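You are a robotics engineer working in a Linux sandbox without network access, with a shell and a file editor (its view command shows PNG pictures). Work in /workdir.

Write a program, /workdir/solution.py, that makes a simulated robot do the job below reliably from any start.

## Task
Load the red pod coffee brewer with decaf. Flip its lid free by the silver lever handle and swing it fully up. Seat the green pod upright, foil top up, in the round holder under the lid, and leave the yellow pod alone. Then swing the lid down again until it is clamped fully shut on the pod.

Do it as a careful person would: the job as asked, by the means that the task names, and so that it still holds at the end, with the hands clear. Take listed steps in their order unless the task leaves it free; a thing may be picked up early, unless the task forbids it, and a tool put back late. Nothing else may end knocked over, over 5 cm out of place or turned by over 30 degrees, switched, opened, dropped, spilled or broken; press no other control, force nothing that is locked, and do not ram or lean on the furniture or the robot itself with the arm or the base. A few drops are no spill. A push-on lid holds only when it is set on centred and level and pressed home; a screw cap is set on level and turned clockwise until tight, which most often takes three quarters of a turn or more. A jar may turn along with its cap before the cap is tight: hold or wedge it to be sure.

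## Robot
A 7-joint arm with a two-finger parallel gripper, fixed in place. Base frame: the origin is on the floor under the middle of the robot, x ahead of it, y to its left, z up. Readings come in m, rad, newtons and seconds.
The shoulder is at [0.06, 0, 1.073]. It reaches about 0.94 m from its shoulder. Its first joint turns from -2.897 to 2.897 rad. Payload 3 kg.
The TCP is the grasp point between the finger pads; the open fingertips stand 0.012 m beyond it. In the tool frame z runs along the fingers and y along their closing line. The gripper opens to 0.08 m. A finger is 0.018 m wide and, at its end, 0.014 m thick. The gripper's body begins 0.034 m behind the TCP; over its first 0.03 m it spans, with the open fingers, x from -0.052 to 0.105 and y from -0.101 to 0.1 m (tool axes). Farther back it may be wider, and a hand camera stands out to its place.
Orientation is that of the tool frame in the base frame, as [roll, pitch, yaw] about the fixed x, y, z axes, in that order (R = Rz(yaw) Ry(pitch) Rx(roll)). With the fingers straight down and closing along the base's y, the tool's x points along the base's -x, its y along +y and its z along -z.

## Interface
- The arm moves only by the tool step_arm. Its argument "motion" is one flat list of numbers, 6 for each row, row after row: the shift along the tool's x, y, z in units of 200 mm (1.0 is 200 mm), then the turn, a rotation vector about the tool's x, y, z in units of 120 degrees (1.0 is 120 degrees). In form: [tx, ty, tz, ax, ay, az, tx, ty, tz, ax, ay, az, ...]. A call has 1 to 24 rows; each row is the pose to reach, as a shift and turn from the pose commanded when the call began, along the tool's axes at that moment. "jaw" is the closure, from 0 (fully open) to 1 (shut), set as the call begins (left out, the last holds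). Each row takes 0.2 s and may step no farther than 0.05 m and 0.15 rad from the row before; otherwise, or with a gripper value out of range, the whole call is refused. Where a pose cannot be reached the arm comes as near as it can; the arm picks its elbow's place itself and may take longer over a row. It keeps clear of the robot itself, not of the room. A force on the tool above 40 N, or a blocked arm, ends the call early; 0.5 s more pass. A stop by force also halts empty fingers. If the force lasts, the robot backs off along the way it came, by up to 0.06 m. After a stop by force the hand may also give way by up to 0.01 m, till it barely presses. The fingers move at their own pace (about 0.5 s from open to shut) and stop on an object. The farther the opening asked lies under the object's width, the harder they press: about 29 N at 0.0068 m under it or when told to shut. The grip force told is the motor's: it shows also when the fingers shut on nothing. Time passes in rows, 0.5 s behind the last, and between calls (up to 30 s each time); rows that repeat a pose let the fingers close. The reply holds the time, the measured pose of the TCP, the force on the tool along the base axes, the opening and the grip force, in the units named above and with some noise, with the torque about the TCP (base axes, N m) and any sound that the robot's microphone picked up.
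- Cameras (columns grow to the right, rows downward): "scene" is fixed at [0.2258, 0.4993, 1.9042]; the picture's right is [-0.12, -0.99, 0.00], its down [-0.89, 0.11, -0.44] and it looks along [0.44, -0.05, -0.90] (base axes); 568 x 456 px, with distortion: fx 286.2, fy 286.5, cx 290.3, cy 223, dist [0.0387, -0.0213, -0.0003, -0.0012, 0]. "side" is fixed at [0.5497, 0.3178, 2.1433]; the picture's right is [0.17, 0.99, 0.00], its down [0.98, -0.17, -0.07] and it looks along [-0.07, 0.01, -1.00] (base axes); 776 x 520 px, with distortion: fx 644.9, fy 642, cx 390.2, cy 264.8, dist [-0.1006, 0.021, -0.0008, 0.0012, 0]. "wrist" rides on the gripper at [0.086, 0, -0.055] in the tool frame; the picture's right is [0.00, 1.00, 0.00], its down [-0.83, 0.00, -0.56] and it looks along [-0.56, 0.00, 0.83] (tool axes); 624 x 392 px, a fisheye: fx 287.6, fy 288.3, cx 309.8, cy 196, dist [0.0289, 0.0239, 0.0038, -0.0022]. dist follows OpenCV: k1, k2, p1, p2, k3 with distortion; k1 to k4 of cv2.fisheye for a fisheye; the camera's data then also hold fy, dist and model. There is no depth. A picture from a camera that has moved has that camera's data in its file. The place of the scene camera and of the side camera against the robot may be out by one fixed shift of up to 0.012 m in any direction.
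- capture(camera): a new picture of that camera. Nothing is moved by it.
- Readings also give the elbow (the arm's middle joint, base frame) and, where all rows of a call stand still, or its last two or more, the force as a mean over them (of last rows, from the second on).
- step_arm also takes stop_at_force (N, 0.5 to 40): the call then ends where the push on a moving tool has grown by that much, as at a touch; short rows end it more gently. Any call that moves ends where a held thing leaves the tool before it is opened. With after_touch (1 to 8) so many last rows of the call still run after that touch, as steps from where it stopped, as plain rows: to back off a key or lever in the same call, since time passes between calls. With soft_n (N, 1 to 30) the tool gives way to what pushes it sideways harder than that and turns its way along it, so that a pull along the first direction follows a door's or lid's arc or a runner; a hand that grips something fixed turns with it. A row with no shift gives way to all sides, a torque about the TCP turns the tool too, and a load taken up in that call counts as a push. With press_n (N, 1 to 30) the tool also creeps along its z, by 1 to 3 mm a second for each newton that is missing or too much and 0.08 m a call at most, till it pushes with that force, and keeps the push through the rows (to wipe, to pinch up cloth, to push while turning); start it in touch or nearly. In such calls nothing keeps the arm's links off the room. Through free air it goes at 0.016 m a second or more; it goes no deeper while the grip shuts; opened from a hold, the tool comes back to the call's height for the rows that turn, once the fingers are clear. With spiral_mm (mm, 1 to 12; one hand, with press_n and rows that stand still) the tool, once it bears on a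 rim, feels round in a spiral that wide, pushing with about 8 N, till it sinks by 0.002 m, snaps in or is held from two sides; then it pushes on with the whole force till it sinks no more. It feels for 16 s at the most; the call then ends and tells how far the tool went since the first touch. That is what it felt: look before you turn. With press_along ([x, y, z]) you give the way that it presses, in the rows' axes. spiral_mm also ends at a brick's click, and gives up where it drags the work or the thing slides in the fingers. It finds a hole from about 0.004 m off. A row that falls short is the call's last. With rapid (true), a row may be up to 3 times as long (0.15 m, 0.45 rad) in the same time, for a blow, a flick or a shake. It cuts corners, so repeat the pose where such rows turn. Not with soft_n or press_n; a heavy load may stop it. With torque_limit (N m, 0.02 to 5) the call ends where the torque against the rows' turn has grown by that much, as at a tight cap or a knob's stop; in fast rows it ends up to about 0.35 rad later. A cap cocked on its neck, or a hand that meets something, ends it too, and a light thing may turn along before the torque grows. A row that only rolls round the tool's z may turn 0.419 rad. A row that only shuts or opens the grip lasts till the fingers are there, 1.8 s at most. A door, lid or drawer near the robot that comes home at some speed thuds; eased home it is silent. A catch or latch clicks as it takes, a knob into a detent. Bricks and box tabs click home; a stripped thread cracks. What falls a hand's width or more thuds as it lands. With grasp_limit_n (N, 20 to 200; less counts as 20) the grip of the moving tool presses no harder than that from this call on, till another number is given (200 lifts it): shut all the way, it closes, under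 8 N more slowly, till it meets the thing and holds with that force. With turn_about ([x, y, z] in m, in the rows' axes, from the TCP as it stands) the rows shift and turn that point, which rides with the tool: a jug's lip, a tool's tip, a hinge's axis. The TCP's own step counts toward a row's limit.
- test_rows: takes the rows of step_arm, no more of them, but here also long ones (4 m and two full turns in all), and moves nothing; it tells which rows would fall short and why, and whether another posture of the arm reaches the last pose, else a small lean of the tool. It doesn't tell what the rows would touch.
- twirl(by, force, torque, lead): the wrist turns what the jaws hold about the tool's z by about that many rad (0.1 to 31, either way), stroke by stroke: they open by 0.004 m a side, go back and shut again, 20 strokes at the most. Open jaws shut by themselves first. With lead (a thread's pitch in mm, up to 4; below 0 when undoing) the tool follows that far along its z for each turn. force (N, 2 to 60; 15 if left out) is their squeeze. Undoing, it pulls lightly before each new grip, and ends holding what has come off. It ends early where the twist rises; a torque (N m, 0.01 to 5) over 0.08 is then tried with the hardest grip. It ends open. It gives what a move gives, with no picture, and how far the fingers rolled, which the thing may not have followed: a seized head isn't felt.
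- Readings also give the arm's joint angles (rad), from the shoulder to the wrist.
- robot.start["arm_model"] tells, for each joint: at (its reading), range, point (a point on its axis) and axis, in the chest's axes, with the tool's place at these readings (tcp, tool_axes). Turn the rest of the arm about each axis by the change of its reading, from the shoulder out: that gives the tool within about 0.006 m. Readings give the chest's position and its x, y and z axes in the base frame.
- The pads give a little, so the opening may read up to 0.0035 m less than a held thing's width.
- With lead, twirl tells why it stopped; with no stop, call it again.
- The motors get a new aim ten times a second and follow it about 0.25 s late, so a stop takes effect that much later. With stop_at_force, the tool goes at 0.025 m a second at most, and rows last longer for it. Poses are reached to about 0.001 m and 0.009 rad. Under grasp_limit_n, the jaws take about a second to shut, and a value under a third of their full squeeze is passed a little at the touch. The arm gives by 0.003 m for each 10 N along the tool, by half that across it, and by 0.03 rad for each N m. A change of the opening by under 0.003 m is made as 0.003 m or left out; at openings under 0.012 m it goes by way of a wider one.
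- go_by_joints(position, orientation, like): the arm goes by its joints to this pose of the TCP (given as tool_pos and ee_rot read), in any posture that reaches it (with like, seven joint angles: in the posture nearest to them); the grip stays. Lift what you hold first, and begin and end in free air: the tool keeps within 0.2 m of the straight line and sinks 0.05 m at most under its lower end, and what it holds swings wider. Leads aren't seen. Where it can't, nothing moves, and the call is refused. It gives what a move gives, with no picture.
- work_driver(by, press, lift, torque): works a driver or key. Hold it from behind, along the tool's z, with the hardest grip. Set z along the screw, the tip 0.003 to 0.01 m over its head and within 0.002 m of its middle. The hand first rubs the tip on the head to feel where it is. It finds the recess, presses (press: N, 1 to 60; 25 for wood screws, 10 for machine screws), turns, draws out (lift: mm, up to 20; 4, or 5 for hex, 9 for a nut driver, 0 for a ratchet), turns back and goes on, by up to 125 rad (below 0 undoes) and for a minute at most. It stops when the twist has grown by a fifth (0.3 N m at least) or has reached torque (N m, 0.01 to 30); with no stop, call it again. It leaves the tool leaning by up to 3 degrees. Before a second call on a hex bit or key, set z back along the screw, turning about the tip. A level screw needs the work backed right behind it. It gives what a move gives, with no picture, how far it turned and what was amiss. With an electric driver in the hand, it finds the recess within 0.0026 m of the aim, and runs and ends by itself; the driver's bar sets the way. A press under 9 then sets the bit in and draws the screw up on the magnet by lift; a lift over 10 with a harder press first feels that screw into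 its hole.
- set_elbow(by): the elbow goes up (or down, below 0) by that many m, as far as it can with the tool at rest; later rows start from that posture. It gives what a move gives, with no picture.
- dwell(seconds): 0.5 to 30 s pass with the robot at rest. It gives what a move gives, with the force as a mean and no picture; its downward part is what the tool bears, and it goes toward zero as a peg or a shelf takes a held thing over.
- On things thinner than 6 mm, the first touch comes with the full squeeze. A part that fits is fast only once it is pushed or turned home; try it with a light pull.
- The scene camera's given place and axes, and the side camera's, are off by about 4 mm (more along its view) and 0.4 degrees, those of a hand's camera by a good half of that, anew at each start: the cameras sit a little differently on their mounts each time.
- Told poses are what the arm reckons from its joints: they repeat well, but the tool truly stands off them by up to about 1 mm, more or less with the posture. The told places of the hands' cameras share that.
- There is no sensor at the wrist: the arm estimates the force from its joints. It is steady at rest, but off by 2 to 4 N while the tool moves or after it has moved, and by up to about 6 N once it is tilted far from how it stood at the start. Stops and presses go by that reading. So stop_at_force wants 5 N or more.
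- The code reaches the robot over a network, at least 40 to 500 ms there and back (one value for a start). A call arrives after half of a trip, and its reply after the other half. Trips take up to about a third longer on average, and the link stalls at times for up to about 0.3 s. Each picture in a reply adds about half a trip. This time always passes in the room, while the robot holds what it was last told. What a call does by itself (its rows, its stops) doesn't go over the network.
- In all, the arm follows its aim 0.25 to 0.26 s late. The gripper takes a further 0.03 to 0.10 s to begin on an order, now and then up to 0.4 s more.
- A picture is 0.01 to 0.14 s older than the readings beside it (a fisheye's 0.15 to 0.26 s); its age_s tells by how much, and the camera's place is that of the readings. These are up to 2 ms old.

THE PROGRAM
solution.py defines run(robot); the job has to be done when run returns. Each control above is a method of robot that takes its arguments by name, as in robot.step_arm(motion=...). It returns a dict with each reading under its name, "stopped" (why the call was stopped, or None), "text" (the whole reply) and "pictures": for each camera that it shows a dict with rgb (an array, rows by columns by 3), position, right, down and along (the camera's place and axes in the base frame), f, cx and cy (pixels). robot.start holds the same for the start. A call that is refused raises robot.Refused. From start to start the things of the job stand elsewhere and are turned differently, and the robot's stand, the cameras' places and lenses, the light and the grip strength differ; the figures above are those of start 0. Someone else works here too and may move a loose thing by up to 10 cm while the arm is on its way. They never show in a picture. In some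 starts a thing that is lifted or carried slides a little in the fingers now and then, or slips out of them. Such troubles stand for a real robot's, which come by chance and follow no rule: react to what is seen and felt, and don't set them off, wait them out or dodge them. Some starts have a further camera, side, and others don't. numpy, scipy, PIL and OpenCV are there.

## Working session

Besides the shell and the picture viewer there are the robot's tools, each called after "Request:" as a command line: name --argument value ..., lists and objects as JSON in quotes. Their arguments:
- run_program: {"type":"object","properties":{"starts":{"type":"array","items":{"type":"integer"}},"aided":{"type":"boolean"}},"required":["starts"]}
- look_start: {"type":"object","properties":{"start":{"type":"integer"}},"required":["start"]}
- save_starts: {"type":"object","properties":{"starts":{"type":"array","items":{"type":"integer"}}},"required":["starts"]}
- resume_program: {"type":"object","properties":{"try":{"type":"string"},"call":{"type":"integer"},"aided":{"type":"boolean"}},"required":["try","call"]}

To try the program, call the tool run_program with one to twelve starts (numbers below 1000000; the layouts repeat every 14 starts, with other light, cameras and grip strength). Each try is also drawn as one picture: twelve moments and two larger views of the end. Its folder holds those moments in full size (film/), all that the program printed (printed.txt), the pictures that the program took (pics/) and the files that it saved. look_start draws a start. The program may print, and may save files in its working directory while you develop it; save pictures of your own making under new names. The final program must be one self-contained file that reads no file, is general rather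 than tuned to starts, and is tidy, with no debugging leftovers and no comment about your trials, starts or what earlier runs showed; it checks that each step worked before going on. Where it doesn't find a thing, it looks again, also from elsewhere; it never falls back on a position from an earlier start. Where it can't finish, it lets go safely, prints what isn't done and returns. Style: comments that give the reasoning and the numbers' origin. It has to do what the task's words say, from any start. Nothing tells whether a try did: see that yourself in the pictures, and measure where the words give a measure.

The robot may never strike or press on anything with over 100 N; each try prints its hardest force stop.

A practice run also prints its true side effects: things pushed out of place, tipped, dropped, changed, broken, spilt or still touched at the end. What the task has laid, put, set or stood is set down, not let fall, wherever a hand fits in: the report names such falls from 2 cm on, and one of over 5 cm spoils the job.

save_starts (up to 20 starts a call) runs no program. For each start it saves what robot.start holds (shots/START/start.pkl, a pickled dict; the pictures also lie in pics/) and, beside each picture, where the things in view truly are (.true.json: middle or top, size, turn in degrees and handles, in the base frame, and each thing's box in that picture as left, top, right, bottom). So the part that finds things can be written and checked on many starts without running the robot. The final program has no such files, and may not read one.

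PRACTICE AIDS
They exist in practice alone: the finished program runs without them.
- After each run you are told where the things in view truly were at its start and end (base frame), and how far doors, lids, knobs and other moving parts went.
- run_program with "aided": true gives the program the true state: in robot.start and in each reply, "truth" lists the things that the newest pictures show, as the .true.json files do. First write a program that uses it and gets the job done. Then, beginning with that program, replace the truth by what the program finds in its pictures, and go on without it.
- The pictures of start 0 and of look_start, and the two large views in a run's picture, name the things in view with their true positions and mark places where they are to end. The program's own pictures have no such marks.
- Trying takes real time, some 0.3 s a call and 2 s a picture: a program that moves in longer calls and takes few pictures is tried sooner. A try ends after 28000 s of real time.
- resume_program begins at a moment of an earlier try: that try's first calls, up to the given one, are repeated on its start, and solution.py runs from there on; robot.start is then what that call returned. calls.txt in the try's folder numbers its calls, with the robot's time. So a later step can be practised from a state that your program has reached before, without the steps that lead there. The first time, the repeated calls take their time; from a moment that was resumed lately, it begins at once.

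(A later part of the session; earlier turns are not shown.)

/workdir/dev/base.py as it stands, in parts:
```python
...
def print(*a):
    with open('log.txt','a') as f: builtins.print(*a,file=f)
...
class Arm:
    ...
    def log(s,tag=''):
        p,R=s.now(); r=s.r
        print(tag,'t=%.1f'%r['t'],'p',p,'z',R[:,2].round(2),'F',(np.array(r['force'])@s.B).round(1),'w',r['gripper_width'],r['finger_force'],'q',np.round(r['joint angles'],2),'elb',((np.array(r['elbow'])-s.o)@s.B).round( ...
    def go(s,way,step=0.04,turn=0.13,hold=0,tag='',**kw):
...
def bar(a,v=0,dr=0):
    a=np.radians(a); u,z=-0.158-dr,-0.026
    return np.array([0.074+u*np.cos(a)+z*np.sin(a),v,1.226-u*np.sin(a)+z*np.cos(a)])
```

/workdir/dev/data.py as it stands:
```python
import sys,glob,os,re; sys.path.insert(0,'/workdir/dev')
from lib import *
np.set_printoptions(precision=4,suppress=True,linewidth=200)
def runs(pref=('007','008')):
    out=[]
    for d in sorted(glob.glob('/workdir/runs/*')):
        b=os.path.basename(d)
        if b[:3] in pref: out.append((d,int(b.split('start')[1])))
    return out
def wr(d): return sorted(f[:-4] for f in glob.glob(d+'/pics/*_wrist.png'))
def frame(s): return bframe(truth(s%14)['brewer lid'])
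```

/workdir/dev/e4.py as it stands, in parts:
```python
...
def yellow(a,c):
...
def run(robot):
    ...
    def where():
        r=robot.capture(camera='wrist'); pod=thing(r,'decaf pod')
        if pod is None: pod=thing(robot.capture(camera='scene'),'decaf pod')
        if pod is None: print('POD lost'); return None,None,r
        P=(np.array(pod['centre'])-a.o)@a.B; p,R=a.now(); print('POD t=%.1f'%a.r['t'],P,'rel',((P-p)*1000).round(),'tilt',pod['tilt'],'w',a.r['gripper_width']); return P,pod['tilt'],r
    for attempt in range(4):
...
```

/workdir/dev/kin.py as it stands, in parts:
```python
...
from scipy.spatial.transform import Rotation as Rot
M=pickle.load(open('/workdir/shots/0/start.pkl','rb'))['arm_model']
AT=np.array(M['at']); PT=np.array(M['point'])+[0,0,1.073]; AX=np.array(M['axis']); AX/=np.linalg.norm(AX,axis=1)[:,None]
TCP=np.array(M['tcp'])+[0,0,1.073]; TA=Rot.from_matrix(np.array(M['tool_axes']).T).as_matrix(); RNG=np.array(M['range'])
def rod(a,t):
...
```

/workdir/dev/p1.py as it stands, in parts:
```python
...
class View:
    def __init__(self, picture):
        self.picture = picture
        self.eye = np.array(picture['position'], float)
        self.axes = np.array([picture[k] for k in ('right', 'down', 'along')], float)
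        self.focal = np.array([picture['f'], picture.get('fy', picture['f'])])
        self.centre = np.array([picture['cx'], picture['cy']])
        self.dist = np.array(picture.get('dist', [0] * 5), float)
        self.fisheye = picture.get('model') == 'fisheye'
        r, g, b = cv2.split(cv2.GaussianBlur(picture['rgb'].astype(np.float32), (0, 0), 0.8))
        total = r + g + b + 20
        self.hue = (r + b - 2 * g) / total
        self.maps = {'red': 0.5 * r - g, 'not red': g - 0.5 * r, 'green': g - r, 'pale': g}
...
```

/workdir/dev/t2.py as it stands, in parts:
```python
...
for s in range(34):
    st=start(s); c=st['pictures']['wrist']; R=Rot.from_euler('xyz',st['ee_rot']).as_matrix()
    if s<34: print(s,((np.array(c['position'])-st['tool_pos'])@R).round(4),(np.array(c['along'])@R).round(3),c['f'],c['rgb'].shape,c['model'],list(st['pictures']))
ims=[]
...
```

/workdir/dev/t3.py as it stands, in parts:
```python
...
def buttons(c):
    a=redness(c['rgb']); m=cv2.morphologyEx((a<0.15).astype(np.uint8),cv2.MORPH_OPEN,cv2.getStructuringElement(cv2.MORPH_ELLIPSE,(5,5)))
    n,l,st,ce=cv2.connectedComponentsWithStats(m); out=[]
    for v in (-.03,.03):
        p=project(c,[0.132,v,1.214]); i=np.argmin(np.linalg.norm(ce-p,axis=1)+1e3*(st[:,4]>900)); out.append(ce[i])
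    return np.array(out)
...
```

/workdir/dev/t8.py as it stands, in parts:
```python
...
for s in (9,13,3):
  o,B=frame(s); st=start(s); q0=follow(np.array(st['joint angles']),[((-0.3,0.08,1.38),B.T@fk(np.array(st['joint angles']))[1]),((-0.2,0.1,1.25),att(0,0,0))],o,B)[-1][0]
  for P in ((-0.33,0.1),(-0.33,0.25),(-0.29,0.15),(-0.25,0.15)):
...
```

```bash
cd /workdir; cat > dev/main.py <<'E'
"""Load the red pod brewer with the green (decaf) pod.

1. Find the brewer by its red silhouette, then measure it from four close views.
2. Take the silver handle and swing the lid up about its hinge, to the stop.
3. Find the green foil, carry the pod to the holder, lower it to the touch and look that it
   sits. A pod that was moved, slid in the fingers or fell is found and taken again.
4. Swing the lid down by the handle until the catch takes, and look that it is shut.

Lengths are in m, angles in degrees unless marked. All is planned in the brewer's frame: the
origin is on the worktop under the holder, x runs to the brewer's back, y to the left, z up.
The sizes of the brewer, the pods and the hand were measured in calibrated pictures.
"""
import copy
from collections import namedtuple

import cv2
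import numpy as np
from scipy.optimize import least_squares
from scipy.spatial.transform import Rotation as Rot

UP = np.array([0.0, 0.0, 1.0])


class Trouble(Exception):
    """The job cannot go on safely."""


# ---------------------------------------------------------------------------------- shapes

def unit(v):
    return v / np.linalg.norm(v, axis=-1, keepdims=True)


def turn(axes, *angles):
    return Rot.from_euler(axes, angles if len(angles) > 1 else angles[0], degrees=True).as_matrix()


def ring(front, back, half_width, z, squareness=2):
    """Points round a level superellipse: squareness 2 is an ellipse, more is boxier."""
    t = np.linspace(0, 2 * np.pi, 32, endpoint=False)
    c, s = (np.sign(f) * abs(f) ** (2 / squareness) for f in (np.cos(t), np.sin(t)))
    return np.c_[(front + back + (back - front) * c) / 2, half_width * s, np.full(len(t), z)]


def disc(radius, z):
    return ring(-radius, radius, radius, z)


def block(low, high, spacing=1.0):
    """A grid of points that fills a box; with the default spacing, just its corners."""
    ticks = [np.linspace(a, b, int(np.ceil((b - a) / spacing)) + 1) for a, b in zip(low, high)]
    return np.stack(np.meshgrid(*ticks), -1).reshape(-1, 3)


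# The brewer, as convex solids: drip tray, column, head and the plate that bears the buttons.
BODY = [np.r_[ring(-0.067, 0.186, 0.088, 0, 3.5), ring(-0.067, 0.186, 0.088, 0.025, 3.5)],
        np.r_[ring(0.046, 0.182, 0.082, 0.02, 5), ring(0.046, 0.182, 0.082, 0.2, 5)],
        np.r_[ring(-0.051, 0.078, 0.077, 0.198, 3.5), ring(-0.054, 0.194, 0.088, 0.28, 3.5)],
        block((0.078, -0.08, 0.28), (0.178, 0.08, 0.308))]
MIDDLE = np.array([0.05, 0, 0.2])  # about the centroid of its silhouette
BUTTONS = [np.r_[disc(0.009, 0.3116), disc(0.009, 0.3173)] + (0.1314, y, 0) for y in (-0.03, 0.03)]
LID = np.r_[block((-0.0535, -0.069, 0.29), (0.04, 0.069, 0.326)),
            block((-0.0535, -0.069, 0.32), (0.0715, 0.069, 0.326)),
            block((-0.0525, -0.068, 0.32), (0.0705, 0.068, 0.3282)),
            block((-0.0505, -0.066, 0.32), (0.0685, 0.066, 0.329))]  # with its rounded edge
HINGE = np.array([0.074, 0, 0.326])
BAR = np.array([-0.084, 0, 0.3])  # middle of the handle's bar, lid shut
BAR_WIDTH = 0.0116
LID_OPEN = 95
HOLDER_RIM = disc(0.0308, 0.3014)
HOLDER_FLOOR = 0.2805
WORKTOP = 0.9  # the usual height of a worktop: only a first guess, the fit measures it

# A pod, from the middle of its foil.
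POD_HEIGHT = 0.0415
POD_RADIUS = 0.0235
FOIL = disc(0.0226, 0)
CUP = np.r_[disc(0.0165, -POD_HEIGHT), disc(0.0215, -0.003)]
LYING = 80  # lean of a pod on its side: 90 less the taper from flange to foot

# How a pod can rest: foil's height, lean, whether that is known exactly, and the x and y range.
COUNTER, TRAY, DECK = ((-0.42, -0.22), (0.2, 0.42)), ((-0.07, -0.09), (0.04, 0.09)), \
    ((-0.06, -0.09), (0.06, 0.09))
RESTS = [(POD_HEIGHT, 0, True, COUNTER), (POD_RADIUS, LYING, True, COUNTER),
         (0.025 + POD_HEIGHT, 0, False, TRAY), (0.025 + POD_RADIUS, LYING, False, TRAY),
         (HOLDER_FLOOR + POD_HEIGHT, 0, False, DECK), (0.325, 35, False, DECK),
         (0.305, LYING, False, DECK)]

# What the hand must keep out of while the lid is up, as boxes.
WINDOW = -0.17
KEEP_OUT = [((-9, -9, -9), (9, 9, 0)),                      # worktop
            ((-9, -9, -9), (9, WINDOW, 9)),                 # window side of the corner
            ((0.07, -9, 0), (9, 9, 0.2)),                   # jar and cord along the wall
            ((-0.067, -0.088, 0), (0.2, 0.088, 0.025)),     # drip tray
            ((0.046, -0.088, 0), (0.3, 0.088, 0.28)),       # column and tank
            ((-0.056, -0.088, 0.195), (0.2, 0.088, 0.28)),  # head
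            ((-0.03, -0.03, 0.28), (0.03, 0.03, 0.301)),    # holder
            ((0.06, -0.088, 0.28), (0.2, 0.088, 0.5)),      # raised lid, buttons behind it
            ((0.032, 0.06, 0.35), (0.1, 0.07, 0.46)),       # the lid's side and front walls
            ((0.032, -0.07, 0.35), (0.1, -0.06, 0.46)),
            ((0.04, -0.07, 0.44), (0.1, 0.07, 0.46))]

# Openings. For the handle, the inner finger has to fit between the bar and the lid.
FOR_HANDLE, FOR_POD, OFF_POD = 0.024, 0.068, 0.062
GRIP_N = 20  # the gentlest squeeze there is: the pod is a thin cup

# The hand as points in the tool frame: fingers, their links, palm, camera and wrist.
FINGER = np.r_[block((-0.009, 0.034, -0.012), (0.009, 0.048, 0.012), 0.02),
               block((-0.012, 0.04, -0.034), (0.012, 0.07, -0.014), 0.02)]
HAND = np.r_[FINGER, FINGER * (1, -1, 1),
             block((-0.032, -0.101, -0.1), (0.032, 0.101, -0.034), 0.03),
             block((-0.052, -0.025, -0.08), (0.105, 0.025, -0.034), 0.025),
             block((-0.045, -0.045, -0.27), (0.045, 0.045, -0.1), 0.045)]

POD_TILT = 22  # the hand leans back this much at the holder, to clear the raised lid
TILT_RANGE = (-35, 30)  # beyond these, palm or camera reach the worktop before the pod does
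GRIP_DEPTH = 0.006  # the flange lies on the pads and the fingertips stay over the holder's rim
HOVER = 0.065  # so high over a grasp, a held pod passes over a standing one
CRUISE = 0.36  # height for turning the hand, where the wrist is well bent
FRONT = -0.17  # from this x on the hand can rise past the brewer's head at any heading


def attitude(heading, tilt, roll=0):
    """Fingers down, leant by tilt towards the heading; without roll the camera trails."""
    return turn('ZY', heading, -tilt) @ np.diag([-1.0, 1, -1]) @ turn('Z', roll)


def pose(x, y, z, heading, tilt, roll=0):
    return np.array([x, y, z], float), attitude(heading, tilt, roll)


def with_lid(points, angle):
    """Where points of the shut lid are when it is raised by this angle."""
    return (points - HINGE) @ turn('Y', angle).T + HINGE


def at_handle(angle, back=0.002):
    """The grasp across the handle's bar. The round bar rolls between the pads, so the hand
    keeps nearly one attitude: more tilt straightens the wrist, less meets the raised lid."""
    axes = attitude(0, 45 + 10 * angle / LID_OPEN, 90)
    return with_lid(BAR, angle) - back * axes[:, 2], axes


# Three rolls and two tilts let the fit tell the camera's mounting error from the brewer's place.
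BREWER_VIEWS = [pose(-0.06, 0, 0.45, 0, 10), pose(-0.07, 0.02, 0.44, 0, 12, -70),
                pose(-0.07, -0.02, 0.44, 0, 12, 90), pose(-0.12, 0, 0.41, 0, 45, 90)]
LID_VIEW = pose(-0.12, 0, 0.5, 0, 20, 90)  # clear of the lid at every angle
HOLDER_VIEW = (-0.045, 0, 0.425), 0, 15  # position, heading, tilt
# The worktop from four sides, because a pod that lies shows its foil to one side only.
COUNTER_VIEWS = [((-0.22, 0.15, 0.36), 0, -10), ((-0.18, 0.22, 0.38), -90, 0),
                 ((-0.2, 0.03, 0.38), 80, -10), ((-0.1, 0.2, 0.38), 170, -10)]


# ---------------------------------------------------------------------------------- seeing

class View:
    """A picture with its camera. Each colour is a mask, and a level that falls across its edge;
    the levels are linear in the channels, so that blur does not shift an edge."""

    def __init__(self, picture):
        self.eye = np.array(picture['position'], float)
        self.axes = np.array([picture[k] for k in ('right', 'down', 'along')], float)
        self.focal = np.array([picture['f'], picture.get('fy', picture['f'])])
        self.centre = np.array([picture['cx'], picture['cy']])
        self.dist = np.array(picture.get('dist', [0] * 5), float)
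        self.fisheye = picture.get('model') == 'fisheye'
        r, g, b = cv2.split(cv2.GaussianBlur(picture['rgb'].astype(np.float32), (0, 0), 0.8))
        total = r + g + b + 20  # the 20 keeps the grain of dark areas from counting as colour
        hue = (r + b - 2 * g) / total  # brewer 0.3 to 0.5, greys 0, green foil -0.4
        colours = {'red': (hue > 0.18, 0.5 * r - g),
                   'not red': (hue < 0.18, g - 0.5 * r),
                   'green': (hue < -0.15, g - r),
                   'yellow': (((r - b) / total > 0.26) & (g > 0.55 * r), r - b),
                   'pale': ((hue < 0.1) & (g > 0.3 * np.percentile(g, 90)), g)}
        self.colours = {k: (mask.astype(np.uint8), level) for k, (mask, level) in colours.items()}

    def within(self, place, mount=np.zeros(6)):
        """This view in the frame at place (x, y, z, yaw), with the camera's mounting error
        (shift, and turn in rad, along its own axes) put right."""
        view, frame = copy.copy(self), turn('Z', place[3])
        view.eye = (self.eye + mount[:3] @ self.axes - place[:3]) @ frame
        view.axes = Rot.from_rotvec(mount[3:]).as_matrix().T @ self.axes @ frame
        return view

    def project(self, points):
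        x, y, z = ((np.atleast_2d(points) - self.eye) @ self.axes.T).T
        k = self.dist
        if self.fisheye:
            r = np.hypot(x, y) + 1e-12
            t = np.arctan2(r, z)
            scale = t * np.polyval([*k[3::-1], 1], t * t) / r
            flat = np.c_[x * scale, y * scale]
        else:
            a, b = x / z, y / z
            q = a * a + b * b
            scale = np.polyval([k[4], k[1], k[0], 1], q)
            flat = np.c_[a * scale + 2 * k[2] * a * b + k[3] * (q + 2 * a * a),
                         b * scale + 2 * k[3] * a * b + k[2] * (q + 2 * b * b)]
        return flat * self.focal + self.centre

    def ray(self, pixel):
        flat = np.zeros(2)
        for _ in range(8):
            t = np.linalg.norm(flat) if self.fisheye else 0
            ray = np.r_[flat * np.sinc(t / np.pi), np.cos(t)] @ self.axes
            flat += (pixel - self.project(self.eye + ray)[0]) / self.focal
        return ray

    def blobs(self, colour, least_area):
        """Convex outline and central ray of the largest patches of a colour that lie below."""
        mask = cv2.morphologyEx(self.colours[colour][0], cv2.MORPH_CLOSE, np.ones((5, 5), np.uint8))
        patches = cv2.findContours(mask, cv2.RETR_EXTERNAL, cv2.CHAIN_APPROX_SIMPLE)[0]
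        for patch in sorted(patches, key=cv2.contourArea, reverse=True)[:8]:
            hull = cv2.convexHull(patch).astype(np.float32)
            m = cv2.moments(hull)
            if m['m00'] >= least_area:
                ray = self.ray(np.array([m['m10'], m['m01']]) / m['m00'])
                if ray[2] < -0.1:
                    yield hull, ray

    def red_overlap(self, solids):
        """Intersection over union of the solids' silhouette and the red of the picture."""
        red = self.colours['red'][0]
        drawn = np.zeros_like(red)
        for solid in solids:
            if (unit(solid - self.eye) @ self.axes[2]).min() > 0.3:  # else far out of the picture
                corners = np.round(16 * self.project(solid)).astype(np.int32)
                cv2.fillConvexPoly(drawn, cv2.convexHull(corners), 1, shift=4)
        return cv2.countNonZero(drawn & red) / (cv2.countNonZero(drawn | red) + 1)


OUTLINE_POINTS = 64


def outline(eye, solid):
    """Points spread evenly along a convex solid's outline, as weights of its corners."""
    rays = solid - eye
    ahead = unit(rays.mean(0))
    side = unit(np.cross(ahead, np.eye(3)[np.argmin(abs(ahead))]))
    flat = rays @ np.c_[side, np.cross(ahead, side)] / (rays @ ahead)[:, None]
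    hull = cv2.convexHull(flat.astype(np.float32), returnPoints=False).ravel()
    hull = np.r_[hull, hull[0]]
    length = np.r_[0, np.cumsum(np.linalg.norm(np.diff(flat[hull], axis=0), axis=1))]
    spots = np.linspace(0, length[-1], OUTLINE_POINTS, endpoint=False)
    corner, share = np.divmod(np.interp(spots, length, np.arange(len(hull))), 1)
    picks = np.eye(len(solid))[hull]
    corner, share = corner.astype(int), share[:, None]
    return picks[corner] * (1 - share) + picks[corner + 1] * share


def find_edges(view, solid, colour, reach):
    """Search across the outline, within reach pixels, for the place where the colour ends."""
    weights = outline(view.eye, solid)
    pixels = view.project(weights @ solid)
    outward = unit(np.roll(pixels, -1, 0) - np.roll(pixels, 1, 0))[:, ::-1] * (1, -1)
    steps = np.arange(-reach - 3, reach + 3.1, 0.5)
    spots = (pixels[:, None] + steps[:, None] * outward[:, None]).astype(np.float32)
    mask, level = (cv2.remap(m, spots, None, cv2.INTER_LINEAR, borderMode=cv2.BORDER_REPLICATE)
                   for m in view.colours[colour])
    # At an edge the colour is there 3 px inside and gone 3 px outside, and the level falls most.
    ends = (mask[:, :-12] > mask[:, 12:]) & ((spots >= 0) & (
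        spots < view.colours[colour][0].shape[::-1])).all((1, 2))[:, None]
    fall = level[:, 4:-8] - level[:, 8:-4]
    best = np.clip(np.argmax(fall * ends, 1), 1, fall.shape[1] - 2)
    row = np.arange(len(best))
    before, peak, after = (fall[row, best + k] for k in (-1, 0, 1))
    found = ends[row, best] & (peak > 3) & (peak >= before) & (peak > after)
    shift = steps[best + 6] + 0.25 * (before - after) / np.where(found, before - 2 * peak + after, 1)
    return weights[found], outward[found], (pixels + shift[:, None] * outward)[found]


def fit_outlines(model, guess, spread, reaches):
    """Adjust the numbers of a model, which gives (view, solid, colour) for each part, until the
    outlines lie on the pictures' edges. spread is how far each guess may be out. Also returns,
    for each part, the share of its outline that has an edge within 1.5 px."""
    guess = values = np.array(guess, float)
    for reach in reaches:
        edges = [find_edges(*part, reach) for part in model(values)]

        def gaps(x):
            return [((view.project(weights @ solid) - seen) * outward).sum(1)
                    for (view, solid, _), (weights, outward, seen) in zip(model(x), edges)]

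        def misfit(x):
            # Far edges count less. The half is there because neighbours share their errors.
            gap = np.concatenate(gaps(x))
            return np.r_[0.5 * gap / (1 + (4 * gap / reach) ** 2) ** 0.25, (x - guess) / spread]

        values = least_squares(misfit, values, x_scale=spread, max_nfev=12).x
    return values, np.array([(abs(gap) < 1.5).sum() / OUTLINE_POINTS for gap in gaps(values)])


def brewer_overlap(views, place):
    return np.mean([view.within(place).red_overlap(BODY + [LID]) for view in views])


def fit_silhouette(views, place, steps):
    """Shift and turn the brewer, in ever finer steps, while its silhouettes match better."""
    best = brewer_overlap(views, place)
    for step in steps:
        moves = np.diag([step, step, step, 600 * step])  # a turn that shifts its ends as far
        moves = np.r_[moves, -moves]
        for _ in range(15):
            scores = [brewer_overlap(views, place + move) for move in moves]
            if max(scores) <= best:
                break
            best, place = max(scores), place + moves[np.argmax(scores)]
    return best, place


def spot_brewer(views):
    """The brewer's rough place in the base frame, or None. It is tried behind every large red
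    patch, with its front turned more or less to the robot."""
    guesses = []
    for view in views:
        for _, ray in view.blobs('red', 400):
            middle = view.eye + ray * (WORKTOP + MIDDLE[2] - view.eye[2]) / ray[2]
            bearing = np.degrees(np.arctan2(middle[1], middle[0]))
            if 0.3 < np.hypot(*middle[:2]) < 1.2:
                guesses += [np.r_[middle - turn('Z', yaw) @ MIDDLE, yaw]
                            for yaw in bearing + np.array([-60, -30, 0, 30, 60])]
    guesses.sort(key=lambda place: -brewer_overlap(views, place))
    fits = [fit_silhouette(views, place, (0.02, 0.01)) for place in guesses[:3]]
    if fits:
        place = max(fits, key=lambda fit: fit[0])[1]
        if max(brewer_overlap([view], place) for view in views) > 0.5:
            return place
    return None


class Pod(namedtuple('Pod', 'top axis')):
    """The middle of a pod's foil, and the direction from its foot to its foil."""

    @property
    def lean(self):
        return np.degrees(np.arccos(np.clip(self.axis[2], -1, 1)))

    @property
    def facing(self):
        return np.degrees(np.arctan2(self.axis[1], self.axis[0]))

    @property
    def upright(self):
        return self.lean < 12

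    def agrees(self, other):
        return (other is not None and np.linalg.norm(self.top - other.top) < 0.01
                and self.axis @ other.axis > 0.94)


def find_pod(view, colour):
    """The pod with a foil of this colour, or None. Each patch is compared with the foil in every
    way that a pod can rest; the best match must then have a foil's edge most of the way round."""
    guesses = []
    for hull, ray in view.blobs(colour, 60):
        for height, lean, exact, (low, high) in RESTS:
            top = view.eye + ray * (height - view.eye[2]) / ray[2]
            if height > view.eye[2] or (top[:2] < low).any() or (top[:2] > high).any():
                continue
            for facing in range(0, 360, 15) if lean else [0]:
                axes = turn('ZY', facing, lean)
                if axes[:, 2] @ ray < -0.1:
                    rim = cv2.convexHull(view.project(FOIL @ axes.T + top).astype(np.float32))
                    both = cv2.intersectConvexConvex(hull, rim)[0]
                    match = both / (cv2.contourArea(hull) + cv2.contourArea(rim) - both)
                    # A slanted view cannot tell two leans apart; standing is the likelier.
                    guesses.append((match + 0.05 * (lean == 0), top, axes, exact))
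    for match, top, axes, exact in sorted(guesses, key=lambda guess: -guess[0])[:3]:
        if match < 0.6:
            break
        height, tip = (0.0007, 0.02) if exact else (0.004, 0.15)
        x, shares = fit_outlines(
            lambda x: [(view, Rot.from_rotvec(x[3:]).apply(FOIL @ axes.T) + x[:3], colour)],
            np.r_[top, 0, 0, 0], np.array([0.02, 0.02, height, tip, tip, 0.3]), (6, 3, 3))
        if shares[0] > 0.6:
            return Pod(x[:3], Rot.from_rotvec(x[3:]).apply(axes[:, 2]))
    return None


# ---------------------------------------------------------------------------------- moving

def rows_along(start, way, step=0.035, angle=0.13):
    """Poses from start through the way's poses, at most step (m) and angle (rad) apart."""
    rows = []
    for (p, a), (q, b) in zip([start] + way, way):
        twist = Rot.from_matrix(a.T @ b).as_rotvec()
        n = int(np.ceil(max(np.linalg.norm(q - p) / step, np.linalg.norm(twist) / angle, 1)))
        rows += [(p + (q - p) * f, a @ Rot.from_rotvec(twist * f).as_matrix())
                 for f in np.arange(1, n + 1) / n]
    return rows


def wrist_heading(heading):
    """The same heading, in the range through which the last joint can turn the hand."""
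    return (heading + 135) % 360 - 135


class Arm:
    """The robot, with poses (position, axes) in the frame at self.place (x, y, z, yaw)."""

    def __init__(self, robot):
        self.robot, self.reply, self.place = robot, robot.start, np.zeros(4)
        self.heard_click = False
        model = robot.start['arm_model']
        chest = np.array(robot.start['chest position'])
        axes = np.array(robot.start['chest axes'])
        self.rest, self.limits = np.array(model['at']), np.array(model['range'])
        self.joints = list(zip(chest + model['point'] @ axes, unit(model['axis'] @ axes)))
        self.tool = chest + model['tcp'] @ axes, (model['tool_axes'] @ axes).T

    def local(self, position, axes=np.eye(3)):
        frame = turn('Z', self.place[3])
        return (position - self.place[:3]) @ frame, frame.T @ axes

    @property
    def pose(self):
        axes = Rot.from_euler('xyz', self.reply['ee_rot']).as_matrix()
        return self.local(np.array(self.reply['tool_pos']), axes)

    @property
    def shoulder(self):
        return self.local(self.joints[0][0])[0]

    @property
    def width(self):
        return self.reply['gripper_width']

    def send(self, motion, **options):
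        self.reply = self.robot.step_arm(motion=np.ravel(motion).tolist(), **options)
        self.heard_click |= any('heard' in line and 'click' in line
                                for line in self.reply['text'].splitlines())

    def move(self, way, step=0.035, opening=None, **options):
        """Go along the way; True if its end was reached. Two rows of rest follow, so that the arm
        has settled for a picture, and the measured pose is the one that the next rows count from."""
        if opening is not None:
            options['jaw'] = 1 - opening / 0.08
        rows = rows_along(self.pose, way, step)
        while rows:
            (position, axes), motion = self.pose, []
            for p, a in rows[:22]:
                twist = Rot.from_matrix(axes.T @ a).as_rotvec(degrees=True)
                motion.append(np.r_[(p - position) @ axes / 0.2, twist / 120])
            self.send(motion + motion[-1:] * 2, **options)
            if self.reply['stopped'] or np.linalg.norm(self.pose[0] - p) > 0.01:
                return False
            rows = rows[22:]
        return True

    def travel(self, way, **options):
        """A move through free air, which nothing should stop."""
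        if not self.move(way, **options):
            raise Trouble('the arm did not get through: %s' % (self.reply['stopped'] or 'out of reach'))

    def grip(self, opening):
        self.send(np.zeros((4, 6)), jaw=1 - opening / 0.08, grasp_limit_n=GRIP_N)

    def swing(self, position, heading, tilt):
        """The way to a pose that turns the hand the way round that its last joint allows."""
        start, axes = self.pose
        now = np.r_[start, wrist_heading(np.degrees(np.arctan2(-axes[1, 0], -axes[0, 0]))),
                    np.degrees(np.arcsin(-axes[2, 0]))]
        goal = np.r_[position, wrist_heading(heading), tilt]
        n = 1 + int(abs(goal[3] - now[3]) / 45)
        return [pose(*values) for values in np.linspace(now, goal, n + 1)[1:]]

    def chain(self, angles):
        """The tool's pose, the joints' places and the Jacobian at these joint angles."""
        rotation, shift = self.local(np.zeros(3))[::-1]
        points, axes = [], []
        for (point, axis), change in zip(self.joints, angles - self.rest):
            points.append(rotation @ point + shift)
            axes.append(rotation @ axis)
            rotation = rotation @ cv2.Rodrigues(axis * change)[0]
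            shift = points[-1] - rotation @ point
        position, points = rotation @ self.tool[0] + shift, np.array(points)
        jacobian = np.c_[np.cross(axes, position - points), axes].T
        return position, rotation @ self.tool[1], points, jacobian

    def rehearse(self, rows):
        """Follow the rows with the least joint motion, as the robot does. Returns the least room
        to a joint's limit (rad), and between the elbow or wrist and the window (m)."""
        angles, to_limit, to_window = np.array(self.reply['joint angles']), np.inf, np.inf
        for p, a in rows:
            for _ in range(3):
                position, axes, points, jacobian = self.chain(angles)
                error = np.r_[p - position, Rot.from_matrix(a @ axes.T).as_rotvec()]
                angles = angles + jacobian.T @ np.linalg.solve(
                    jacobian @ jacobian.T + 1e-4 * np.eye(6), error)
            if np.linalg.norm(error) > 0.005:
                return -1, -1
            to_limit = min(to_limit, *(angles - self.limits[:, 0]), *(self.limits[:, 1] - angles))
            to_window = min(to_window, points[3:, 1].min() - WINDOW - 0.1)  # links are that thick
        return to_limit, to_window


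Route = namedtuple('Route', 'down goal up heading tilt')


# ---------------------------------------------------------------------------------- the job

class Job:
    def __init__(self, robot):
        self.robot, self.arm = robot, Arm(robot)
        self.mount = np.zeros(6)  # the wrist camera's mounting error
        self.holder = np.zeros(3)  # where the holder is seen, against where it should be
        self.yellow = None
        self.holding = None

    def picture(self, camera='wrist'):
        return View(self.robot.capture(camera=camera)['pictures'][camera])

    def look(self):
        return self.picture().within(self.arm.place, self.mount)

    # ------------------------------------------------------------------ the brewer

    def find_brewer(self):
        arm = self.arm
        views = [View(picture) for picture in self.robot.start['pictures'].values()]
        place, here = spot_brewer(views), arm.pose[0]
        for heading in (0, 50, 100, -50, -100):
            if place is not None:
                break
            arm.travel(arm.swing(here, heading, 10))
            views = [self.picture('scene'), self.picture()]
            place = spot_brewer(views)
        if place is None:
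            raise Trouble('no red brewer in sight')

        # Its turn is still unsure, so look from the robot's side of it, where there is room
        # whatever that turn is. The hand gets there before it turns, as it may start by a wall.
        middle = place[:3] + turn('Z', place[3]) @ MIDDLE
        away = (middle - arm.shoulder)[:2]
        here = np.r_[middle[:2] - 0.33 * unit(away), place[2] + 0.48]
        arm.travel([(here, arm.pose[1])])
        arm.travel(arm.swing(here, np.degrees(np.arctan2(away[1], away[0])), 15))
        views.append(self.picture())
        place = spot_brewer(views)
        if place is None or brewer_overlap(views[-1:], place) < 0.6:
            raise Trouble('the red thing does not look like the brewer')
        arm.place = place
        if not (self.measure_brewer(views[-1:]) or self.measure_brewer([])):
            raise Trouble('the brewer could not be measured')

    def measure_brewer(self, earlier):
        """Fit the buttons and the shut lid's edges; this also finds the camera's mounting error."""
        arm, views = self.arm, []
        for viewpoint in BREWER_VIEWS:
            arm.travel([viewpoint])
            views.append(self.picture())
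        arm.place = fit_silhouette(earlier + views, arm.place, (0.008, 0.004, 0.002, 0.001))[1]

        def model(x):
            seen = [view.within(x[:4], x[4:]) for view in views]
            return ([(view, button, 'not red') for view in seen for button in BUTTONS]
                    + [(view, LID, 'red') for view in seen])

        # The hand's camera is said to be off by about 2 mm and 0.2 degrees.
        spread = np.array([0.02] * 3 + [5] + [0.002] * 3 + [0.0035] * 3)
        x, shares = fit_outlines(model, np.r_[arm.place, np.zeros(6)], spread, (12, 8, 5, 3))
        if np.median(shares[:-len(views)]) < 0.35 or shares[-len(views):].mean() < 0.1:
            arm.travel([LID_VIEW])
            return False
        arm.place, self.mount = x[:4], x[4:]
        return True

    # ------------------------------------------------------------------ the lid

    def lid_angle(self):
        self.arm.travel([LID_VIEW])
        view = self.look()
        rough = max(range(0, LID_OPEN + 4, 2),
                    key=lambda angle: view.red_overlap(BODY + [with_lid(LID, angle)]))
        x, shares = fit_outlines(lambda x: [(view, with_lid(LID, x[0]), 'red')],
                                 [rough], np.array([10.0]), (12, 6, 3))
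        if shares[0] < 0.08:
            raise Trouble('the lid is not where it should be')
        return x[0]

    def swing_lid(self, start, near, beyond, force):
        """Take the handle at the angle start, swing it to near, then feel on towards beyond until
        it resists with this force. Lets go, and returns the angle reached, or None."""
        arm, reached = self.arm, None

        def arc(first, last, pace):
            count = 2 + int(abs(last - first) / pace)
            return [at_handle(angle) for angle in np.linspace(first, last, count)[1:]]

        def angle_held():
            return min(np.arange(-5, LID_OPEN + 8, 0.25),
                       key=lambda angle: np.linalg.norm(at_handle(angle)[0] - arm.pose[0]))

        arm.travel([at_handle(start, 0.05)], opening=FOR_HANDLE)
        self.holding = 'handle'
        if arm.move([at_handle(start)], step=0.01, stop_at_force=10):
            arm.grip(0)
            # A free lid needs about 5 N; the guard keeps a blocked one from being forced.
            if abs(arm.width - BAR_WIDTH) < 0.004:
                if arm.move(arc(start, near, 3), stop_at_force=20):
                    arm.move(arc(near, beyond, 1), stop_at_force=force)
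                if abs(arm.width - BAR_WIDTH) < 0.004:
                    reached = angle_held()
        self.let_go_of_handle()
        return reached

    def let_go_of_handle(self):
        self.arm.grip(FOR_HANDLE)
        position, axes = self.arm.pose
        self.holding = None
        self.arm.travel([(position - 0.05 * axes[:, 2], axes)], step=0.02)

    def open_lid(self, angle):
        for _ in range(3):
            reached = self.swing_lid(angle, LID_OPEN - 4, LID_OPEN + 3, 7)
            angle = self.lid_angle()
            # It may settle back by 2 or 3 degrees once it is let go.
            if reached is not None and reached > LID_OPEN - 2 and angle > LID_OPEN - 6:
                print('The lid is up, at %.1f degrees.' % angle)
                return
            if angle < 3:
                self.measure_brewer([])
        raise Trouble('the lid did not go fully up')

    def shut_lid(self):
        angle = self.lid_angle()
        for force in (12, 18, 24):
            self.arm.heard_click = False
            reached = self.swing_lid(angle, 5, -2.5, force)
            angle = self.lid_angle()
            # Without the click it counts as shut only if a harder push moves it no farther.
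            if reached is not None and angle < 1.5 and (self.arm.heard_click or force > 12):
                print('The lid is shut, at %.1f degrees.' % angle)
                return
        raise Trouble('the lid did not clamp shut')

    # ------------------------------------------------------------------ the pod

    def clearance(self, rows):
        """The least distance between the hand and anything but the green pod along these rows."""
        points = np.concatenate([HAND @ axes.T + position for position, axes in rows])
        shoulder = self.arm.shoulder
        boxes = KEEP_OUT + [(shoulder - (0.09, 0.09, 9), shoulder + 0.09)]  # the robot's own foot
        gaps = [np.maximum(low - points, points - high).max(1).min() for low, high in boxes]
        if self.yellow is not None:
            offsets = points - self.yellow.top
            gaps.append(np.maximum(np.hypot(*offsets.T[:2]) - POD_RADIUS, offsets[:, 2]).min())
        return min(gaps)

    def plan(self, options):
        """The best route among options (position, heading, tilt, drawback). A route turns the hand
        at cruising height, comes down in front of the brewer and goes on level to over its goal."""
        best, best_score = None, -np.inf
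        for position, heading, tilt, drawback in options:
            axes, hover = attitude(heading, tilt), position + HOVER * UP
            low = np.r_[min(hover[0], FRONT), hover[1:]]
            high = np.r_[low[:2], max(low[2], CRUISE)]
            down = self.arm.swing(high, heading, tilt) + [(low, axes), (hover, axes)]
            rows = rows_along(self.arm.pose, down + [(position, axes)])
            room = self.clearance(rows)
            # Room counts up to 2 cm, a joint's up to 0.25 rad, the elbow's up to 10 cm.
            score = min(room / 0.02, 1) - abs(wrist_heading(heading)) / 360 - drawback
            if room < 0.001 or score + 1 < best_score:
                continue
            to_limit, to_window = self.arm.rehearse(rows)
            score += min(to_limit / 0.25, 1) / 2 + min(to_window / 0.1, 1) / 2
            if to_limit > 0 and to_window > 0 and score > best_score:
                up = [(hover, axes), (low, axes), (high, axes)]
                best, best_score = Route(down, (position, axes), up, heading, tilt), score
        if best is None:
            raise Trouble('there is no room for the hand at the pod')
        return best

    def see_pods(self):
        view = self.look()
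        self.yellow = find_pod(view, 'yellow') or self.yellow
        return find_pod(view, 'green')

    def search(self):
        for viewpoint in COUNTER_VIEWS + [HOLDER_VIEW] + COUNTER_VIEWS[:1]:
            self.arm.travel(self.arm.swing(*viewpoint), opening=FOR_POD)
            pod = self.see_pods()
            if pod is not None:
                return pod
        raise Trouble('the green pod is nowhere in sight')

    def measure_holder(self):
        for back in (0, 0.02):
            position, heading, tilt = HOLDER_VIEW
            self.arm.travel(self.arm.swing(np.subtract(position, (back, 0, 0)), heading, tilt),
                            opening=FOR_POD)
            view = self.look()
            x, shares = fit_outlines(lambda x: [(view, HOLDER_RIM + np.r_[x, 0], 'not red')],
                                     [0, 0], np.array([0.003, 0.003]), (8, 4, 3))
            if shares[0] > 0.25:
                self.holder = np.r_[x, 0]
                return
        raise Trouble('the holder is not to be seen')

    def holds_pod(self):
        """Held across its flange, the pod reads 1 mm under its width."""
        if abs(self.arm.width - (2 * POD_RADIUS - 0.002)) > 0.005:
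            self.holding = None
        return self.holding == 'pod'

    def carry(self, way, **options):
        """Move with the pod. False if it is lost; the hand has then gone on along the way."""
        for goal in way:
            if not self.arm.move([goal], step=0.025, **options):
                self.arm.grip(0)
                if self.holds_pod():
                    raise Trouble('the arm was stopped: %s' % self.arm.reply['stopped'])
                self.arm.travel([goal], opening=FOR_POD)
        return self.holds_pod()

    def grasp(self, route, position):
        """From over the pod: down, grip, and up to cruising height. True if it came along."""
        arm = self.arm
        if arm.move([(position, route.goal[1])], step=0.01, stop_at_force=7):
            arm.grip(0)
            self.holding = 'pod'
            if self.holds_pod():
                return self.carry(route.up)
            arm.grip(FOR_POD)
        arm.travel(route.up, step=0.025)
        return False

    def pick_up(self, pod):
        """Take a standing pod, after a last look from just over it: someone may have moved it."""
        route = self.plan((pod.top - GRIP_DEPTH * UP, heading, POD_TILT, 0)
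                          for heading in sorted(range(-120, 211, 15), key=abs))
        self.arm.travel(route.down, opening=FOR_POD)
        now = self.see_pods()
        if pod.agrees(now) and self.clearance([route.goal]) > 0:
            return self.grasp(route, now.top - GRIP_DEPTH * UP)
        print('The pod is no longer where it was seen.')
        self.arm.travel(route.up)
        return False

    def stand_up(self, pod):
        """Turn a fallen pod about the line between the pads and stand it on the worktop. It rights
        itself from any lean under 36 degrees, where its middle is over the edge of its foot."""
        route = self.plan((pod.top + (0.06 + rise) * UP, pod.facing + 180 + aside, 0, rise)
                          for aside in (0, -30, 30, -60, 60) for rise in (0, 0.1, 0.22))
        self.arm.travel(route.down, opening=FOR_POD)
        seen, pod = pod, self.see_pods()
        self.arm.travel(route.up)
        if not seen.agrees(pod):
            return

        def tilt_upright(heading, tilt):
            return tilt + pod.lean * np.cos(np.radians(heading - pod.facing))

        def lean_left(heading, tilt):
            ideal = tilt_upright(heading, tilt)
            return abs(ideal - np.clip(ideal, *TILT_RANGE))

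        position = pod.top - 0.003 * pod.axis + 0.003 * UP
        route = self.plan((position, heading, tilt, lean_left(heading, tilt) / 20)
                          for heading in (pod.facing, pod.facing + 180)
                          for tilt in range(-40, 31, 5))
        self.arm.travel(route.down)
        if self.grasp(route, position):
            self.put_down(np.clip(tilt_upright(route.heading, route.tilt), *TILT_RANGE))

    def put_down(self, tilt):
        """Set the held pod on a free spot of the worktop in front of the brewer."""
        spots = [np.array([x, y, POD_HEIGHT - GRIP_DEPTH]) for x in (-0.17, -0.22) for y in (0.1, 0.2)]
        route = self.plan((spot, heading, tilt, 0) for spot in spots
                          if self.yellow is None or np.linalg.norm(spot - self.yellow.top) > 0.1
                          for heading in (0, -45, 45, -90, 90, 135, 180))
        if self.carry(route.down):
            position, axes = route.goal
            self.arm.move([(position - 0.012 * UP, axes)], step=0.005, stop_at_force=6)
        self.arm.grip(FOR_POD)
        self.holding = None
        self.arm.travel(route.up, step=0.025)

    def pod_in_hand(self):
        """How the pod hangs, seen against the red deck: its foot's middle from the TCP, and its
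        pitch. It may have slid; where the picture shows no clear change, it hangs as gripped."""
        view, top = self.look(), self.arm.pose[0] + GRIP_DEPTH * UP
        x, shares = fit_outlines(lambda x: [(view, CUP @ turn('Y', x[3]).T + top + x[:3], 'pale')],
                                 np.zeros(4), np.array([0.005, 0.002, 0.005, 8]), (30, 12, 6, 3))
        foot = (GRIP_DEPTH - POD_HEIGHT) * UP
        seen = GRIP_DEPTH * UP + x[:3] - POD_HEIGHT * turn('Y', x[3])[:, 2]
        if shares[0] < 0.3 or np.linalg.norm(seen - foot) < 0.003:
            return foot, 0
        print('The pod has slid by %.0f mm in the fingers.' % (1000 * np.linalg.norm(seen - foot)))
        return seen, x[3]

    def seat(self):
        """Carry the held pod to the holder and set it on the holder's floor. Returns what is then
        seen of it, or None."""
        arm, floor = self.arm, self.holder + HOLDER_FLOOR * UP
        over = floor + 0.09 * UP  # a pod that has slid by 2 cm still passes over the rim
        way = arm.swing((FRONT, 0.05, over[2]), 0, POD_TILT) + [pose(*over, 0, POD_TILT)]
        if not self.carry(way):
            return None
        for force in (5, 7, 9):  # the force reading wanders, so a touch may be false
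            foot, pitch = self.pod_in_hand()
            righted = turn('Y', -np.clip(pitch, -15, 4))  # more would bring the palm to the lid
            goal, axes = floor - righted @ foot, righted @ attitude(0, POD_TILT)
            if not self.carry([(goal + 0.03 * UP, axes)]):
                break
            arm.move([(goal - 0.008 * UP, axes)], step=0.004, stop_at_force=force)
            if not self.holds_pod() or arm.pose[0][2] < goal[2] + 0.006:
                break
            if not self.carry(way[-1:]):
                break
        else:
            arm.travel([pose(FRONT, 0.05, over[2], 0, POD_TILT)])
            self.put_down(POD_TILT)
            return None
        arm.grip(OFF_POD)
        self.holding = None
        arm.travel([(np.r_[arm.pose[0][:2], over[2]], arm.pose[1])], step=0.015)
        arm.travel(arm.swing(*HOLDER_VIEW), opening=FOR_POD)
        return self.see_pods()

    def seated(self, pod):
        """The cup has 7 mm of play in the holder; on its rim it would stand 2 cm higher."""
        offset = pod.top - self.holder - (HOLDER_FLOOR + POD_HEIGHT) * UP
        return np.hypot(*offset[:2]) < 0.006 and abs(offset[2]) < 0.005 and pod.lean < 8

    def load_pod(self):
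        self.measure_holder()
        pod = None
        for _ in range(12):
            pod = pod or self.search()
            if self.seated(pod):
                print('The pod is seated, %.1f mm from the middle.'
                      % (1000 * np.hypot(*(pod.top - self.holder)[:2])))
                return
            if not pod.upright:
                print('The pod leans by %.0f degrees.' % pod.lean)
                pod = self.stand_up(pod)
            else:
                pod = self.seat() if self.pick_up(pod) else None
        raise Trouble('the pod could not be seated')

    def let_go(self):
        """Leave things safe: the handle released, a held pod set down."""
        if self.holding == 'handle':
            self.let_go_of_handle()
        elif self.holding == 'pod':
            position, axes = self.arm.pose
            lifted = position + 0.03 * UP
            clear = np.r_[min(lifted[0], FRONT), lifted[1:]]
            self.arm.travel([(lifted, axes), (clear, axes), (np.r_[clear[:2], CRUISE], axes)])
            self.put_down(POD_TILT)


def run(robot):
    job = Job(robot)
    steps = [('finding the brewer', job.find_brewer), ('raising the lid', lambda: job.open_lid(0)),
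             ('seating the green pod', job.load_pod), ('shutting the lid', job.shut_lid)]
    for done, (_, step) in enumerate(steps):
        try:
            step()
        except (Trouble, robot.Refused) as why:
            print('Not done: %s (%s).' % (', '.join(name for name, _ in steps[done:]), why))
            try:
                job.let_go()
            except (Trouble, robot.Refused) as why:
                print('The hand could not get clear (%s).' % why)
            return
    print('The brewer is loaded with the decaf pod and shut.')
E
cat > dev/t9.py <<'E'
from data import *
import main as m, time
E=[]
for s in range(34):
    o,R=frame(s); tp=np.r_[o[:2],0.9,np.degrees(np.arctan2(R[1,0],R[0,0]))]
    out=[]
    for cams in (('scene','wrist','side'),('scene','wrist')):
        t=time.time(); vs=[m.View(start(s)['pictures'][c]) for c in cams]; p=m.spot_brewer(vs)
        out.append(None if p is None else ((p-tp)*[1e3,1e3,1e3,1]).round())
    print(s,*out,[round(m.brewer_overlap([v],p),2) for v in vs] if p is not None else '',round(time.time()-t,1))
E
cd dev; python t9.py
```

```text
0 [  8.   9. -10.   0.] [  3.   3. -10.   0.] [np.float64(0.62), np.float64(0.8)] 0.2
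1 [-2.  6.  0. -3.] [8. 1. 0. 2.] [np.float64(0.59), np.float64(0.83)] 0.1
2 [ -2. -13.  20.   1.] [ -8. -10.  20.  -5.] [np.float64(0.47), np.float64(0.89)] 0.1
3 [-1.  1.  0. -3.] [ 13.   2. -10.  -3.] [np.float64(0.67), np.float64(0.79)] 0.2
4 [  6.   2. -20.   1.] [ 14.  -4. -20.   5.] [np.float64(0.61), np.float64(0.78)] 0.2
5 [ 13.  -8. -10.   6.] [ 10.   0. -10.  -0.] [np.float64(0.76), np.float64(0.72)] 0.1
6 [ 0. -4.  0. -0.] [ 0. -4.  0. -0.] [np.float64(0.72), np.float64(0.84)] 0.1
7 [-2. -1.  0.  1.] [-2. -1.  0.  1.] [np.float64(0.65), np.float64(0.87)] 0.1
8 [  7.   0. -10.   3.] [  7.   0. -10.   3.] [np.float64(0.86), np.float64(0.92)] 0.1
9 [  4.   3. -10.  -1.] [  3.  -5. -10.  -1.] [np.float64(0.8), np.float64(0.91)] 0.2
10 [  3.  -1. -10.   2.] [  4.  -1. -10.   3.] [np.float64(0.6), np.float64(0.77)] 0.1
11 [ 14.  -7. -20.  -0.] [ 16.  -5. -20.   0.] [np.float64(0.69), np.float64(0.82)] 0.1
12 [ -3.   1. -10.  -0.] [  5.   3. -20.  -1.] [np.float64(0.7), np.float64(0.75)] 0.2
13 [-2.  3.  0.  1.] [2. 1. 0. 0.] [np.float64(0.45), np.float64(0.9)] 0.2
14 [-3. -3.  0. -1.] [-5.  0.  0. -1.] [np.float64(0.57), np.float64(0.77)] 0.1
15 [ 13.  10. -10.   4.] [5. 8. 0. 4.] [np.float64(0.75), np.float64(0.9)] 0.1
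16 [-15.  -2.  10.  -3.] [-15.  -2.   0.  -3.] [np.float64(0.87), np.float64(0.82)] 0.1
17 [ 1. -2.  0. -3.] [ 0. -4.  0. -3.] [np.float64(0.59), np.float64(0.8)] 0.1
18 [ 10.   1. -20.  -1.] [ 13.  -5. -20.  -1.] [np.float64(0.86), np.float64(0.75)] 0.1
19 [ 7.  2.  0. -0.] [ 0.  2.  0. -2.] [np.float64(0.74), np.float64(0.89)] 0.2
20 [  9.   3. -10.  -0.] [ 12.   4. -10.   1.] [np.float64(0.8), np.float64(0.9)] 0.2
21 [-13.  -6.   0.  -1.] [-3. -4.  0. -1.] [np.float64(0.61), np.float64(0.81)] 0.1
22 [  5.  -6. -10.   2.] [ 3. -6.  0.  4.] [np.float64(0.89), np.float64(0.91)] 0.1
23 [ 1. -3.  0. -0.] [ 1. -3.  0. -0.] [np.float64(0.71), np.float64(0.79)] 0.2
24 [1. 0. 0. 1.] [ 2.  0.  0. -0.] [np.float64(0.77), np.float64(0.81)] 0.1
25 [1. 2. 0. 0.] [  2.  -1. -10.   1.] [np.float64(0.66), np.float64(0.67)] 0.1
26 [-3.  8.  0. -1.] [  9.  13. -20.   0.] [np.float64(0.45), np.float64(0.79)] 0.1
27 [  4.  -1. -10.   2.] [  4.  -1. -10.   2.] [np.float64(0.51), np.float64(0.88)] 0.1
28 [ -7.  11. -10.  -6.] [ -2.   8. -10.   0.] [np.float64(0.51), np.float64(0.78)] 0.2
29 [ -0. -11.   0.   2.] [-10.  -3.  10.  -4.] [np.float64(0.62), np.float64(0.72)] 0.2
30 [  2. -13.   0.   2.] [  2.  -3. -10.   2.] [np.float64(0.84), np.float64(0.9)] 0.1
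31 [  7.  -6. -10.   3.] [-3. -1.  0. -2.] [np.float64(0.6), np.float64(0.9)] 0.1
32 [ 26.  -8. -20.   5.] [ 20.  -7. -20.   5.] [np.float64(0.61), np.float64(0.91)] 0.2
33 [ 21.  -7. -10.   6.] [15. -0.  0. -2.] [np.float64(0.72), np.float64(0.86)] 0.1
```

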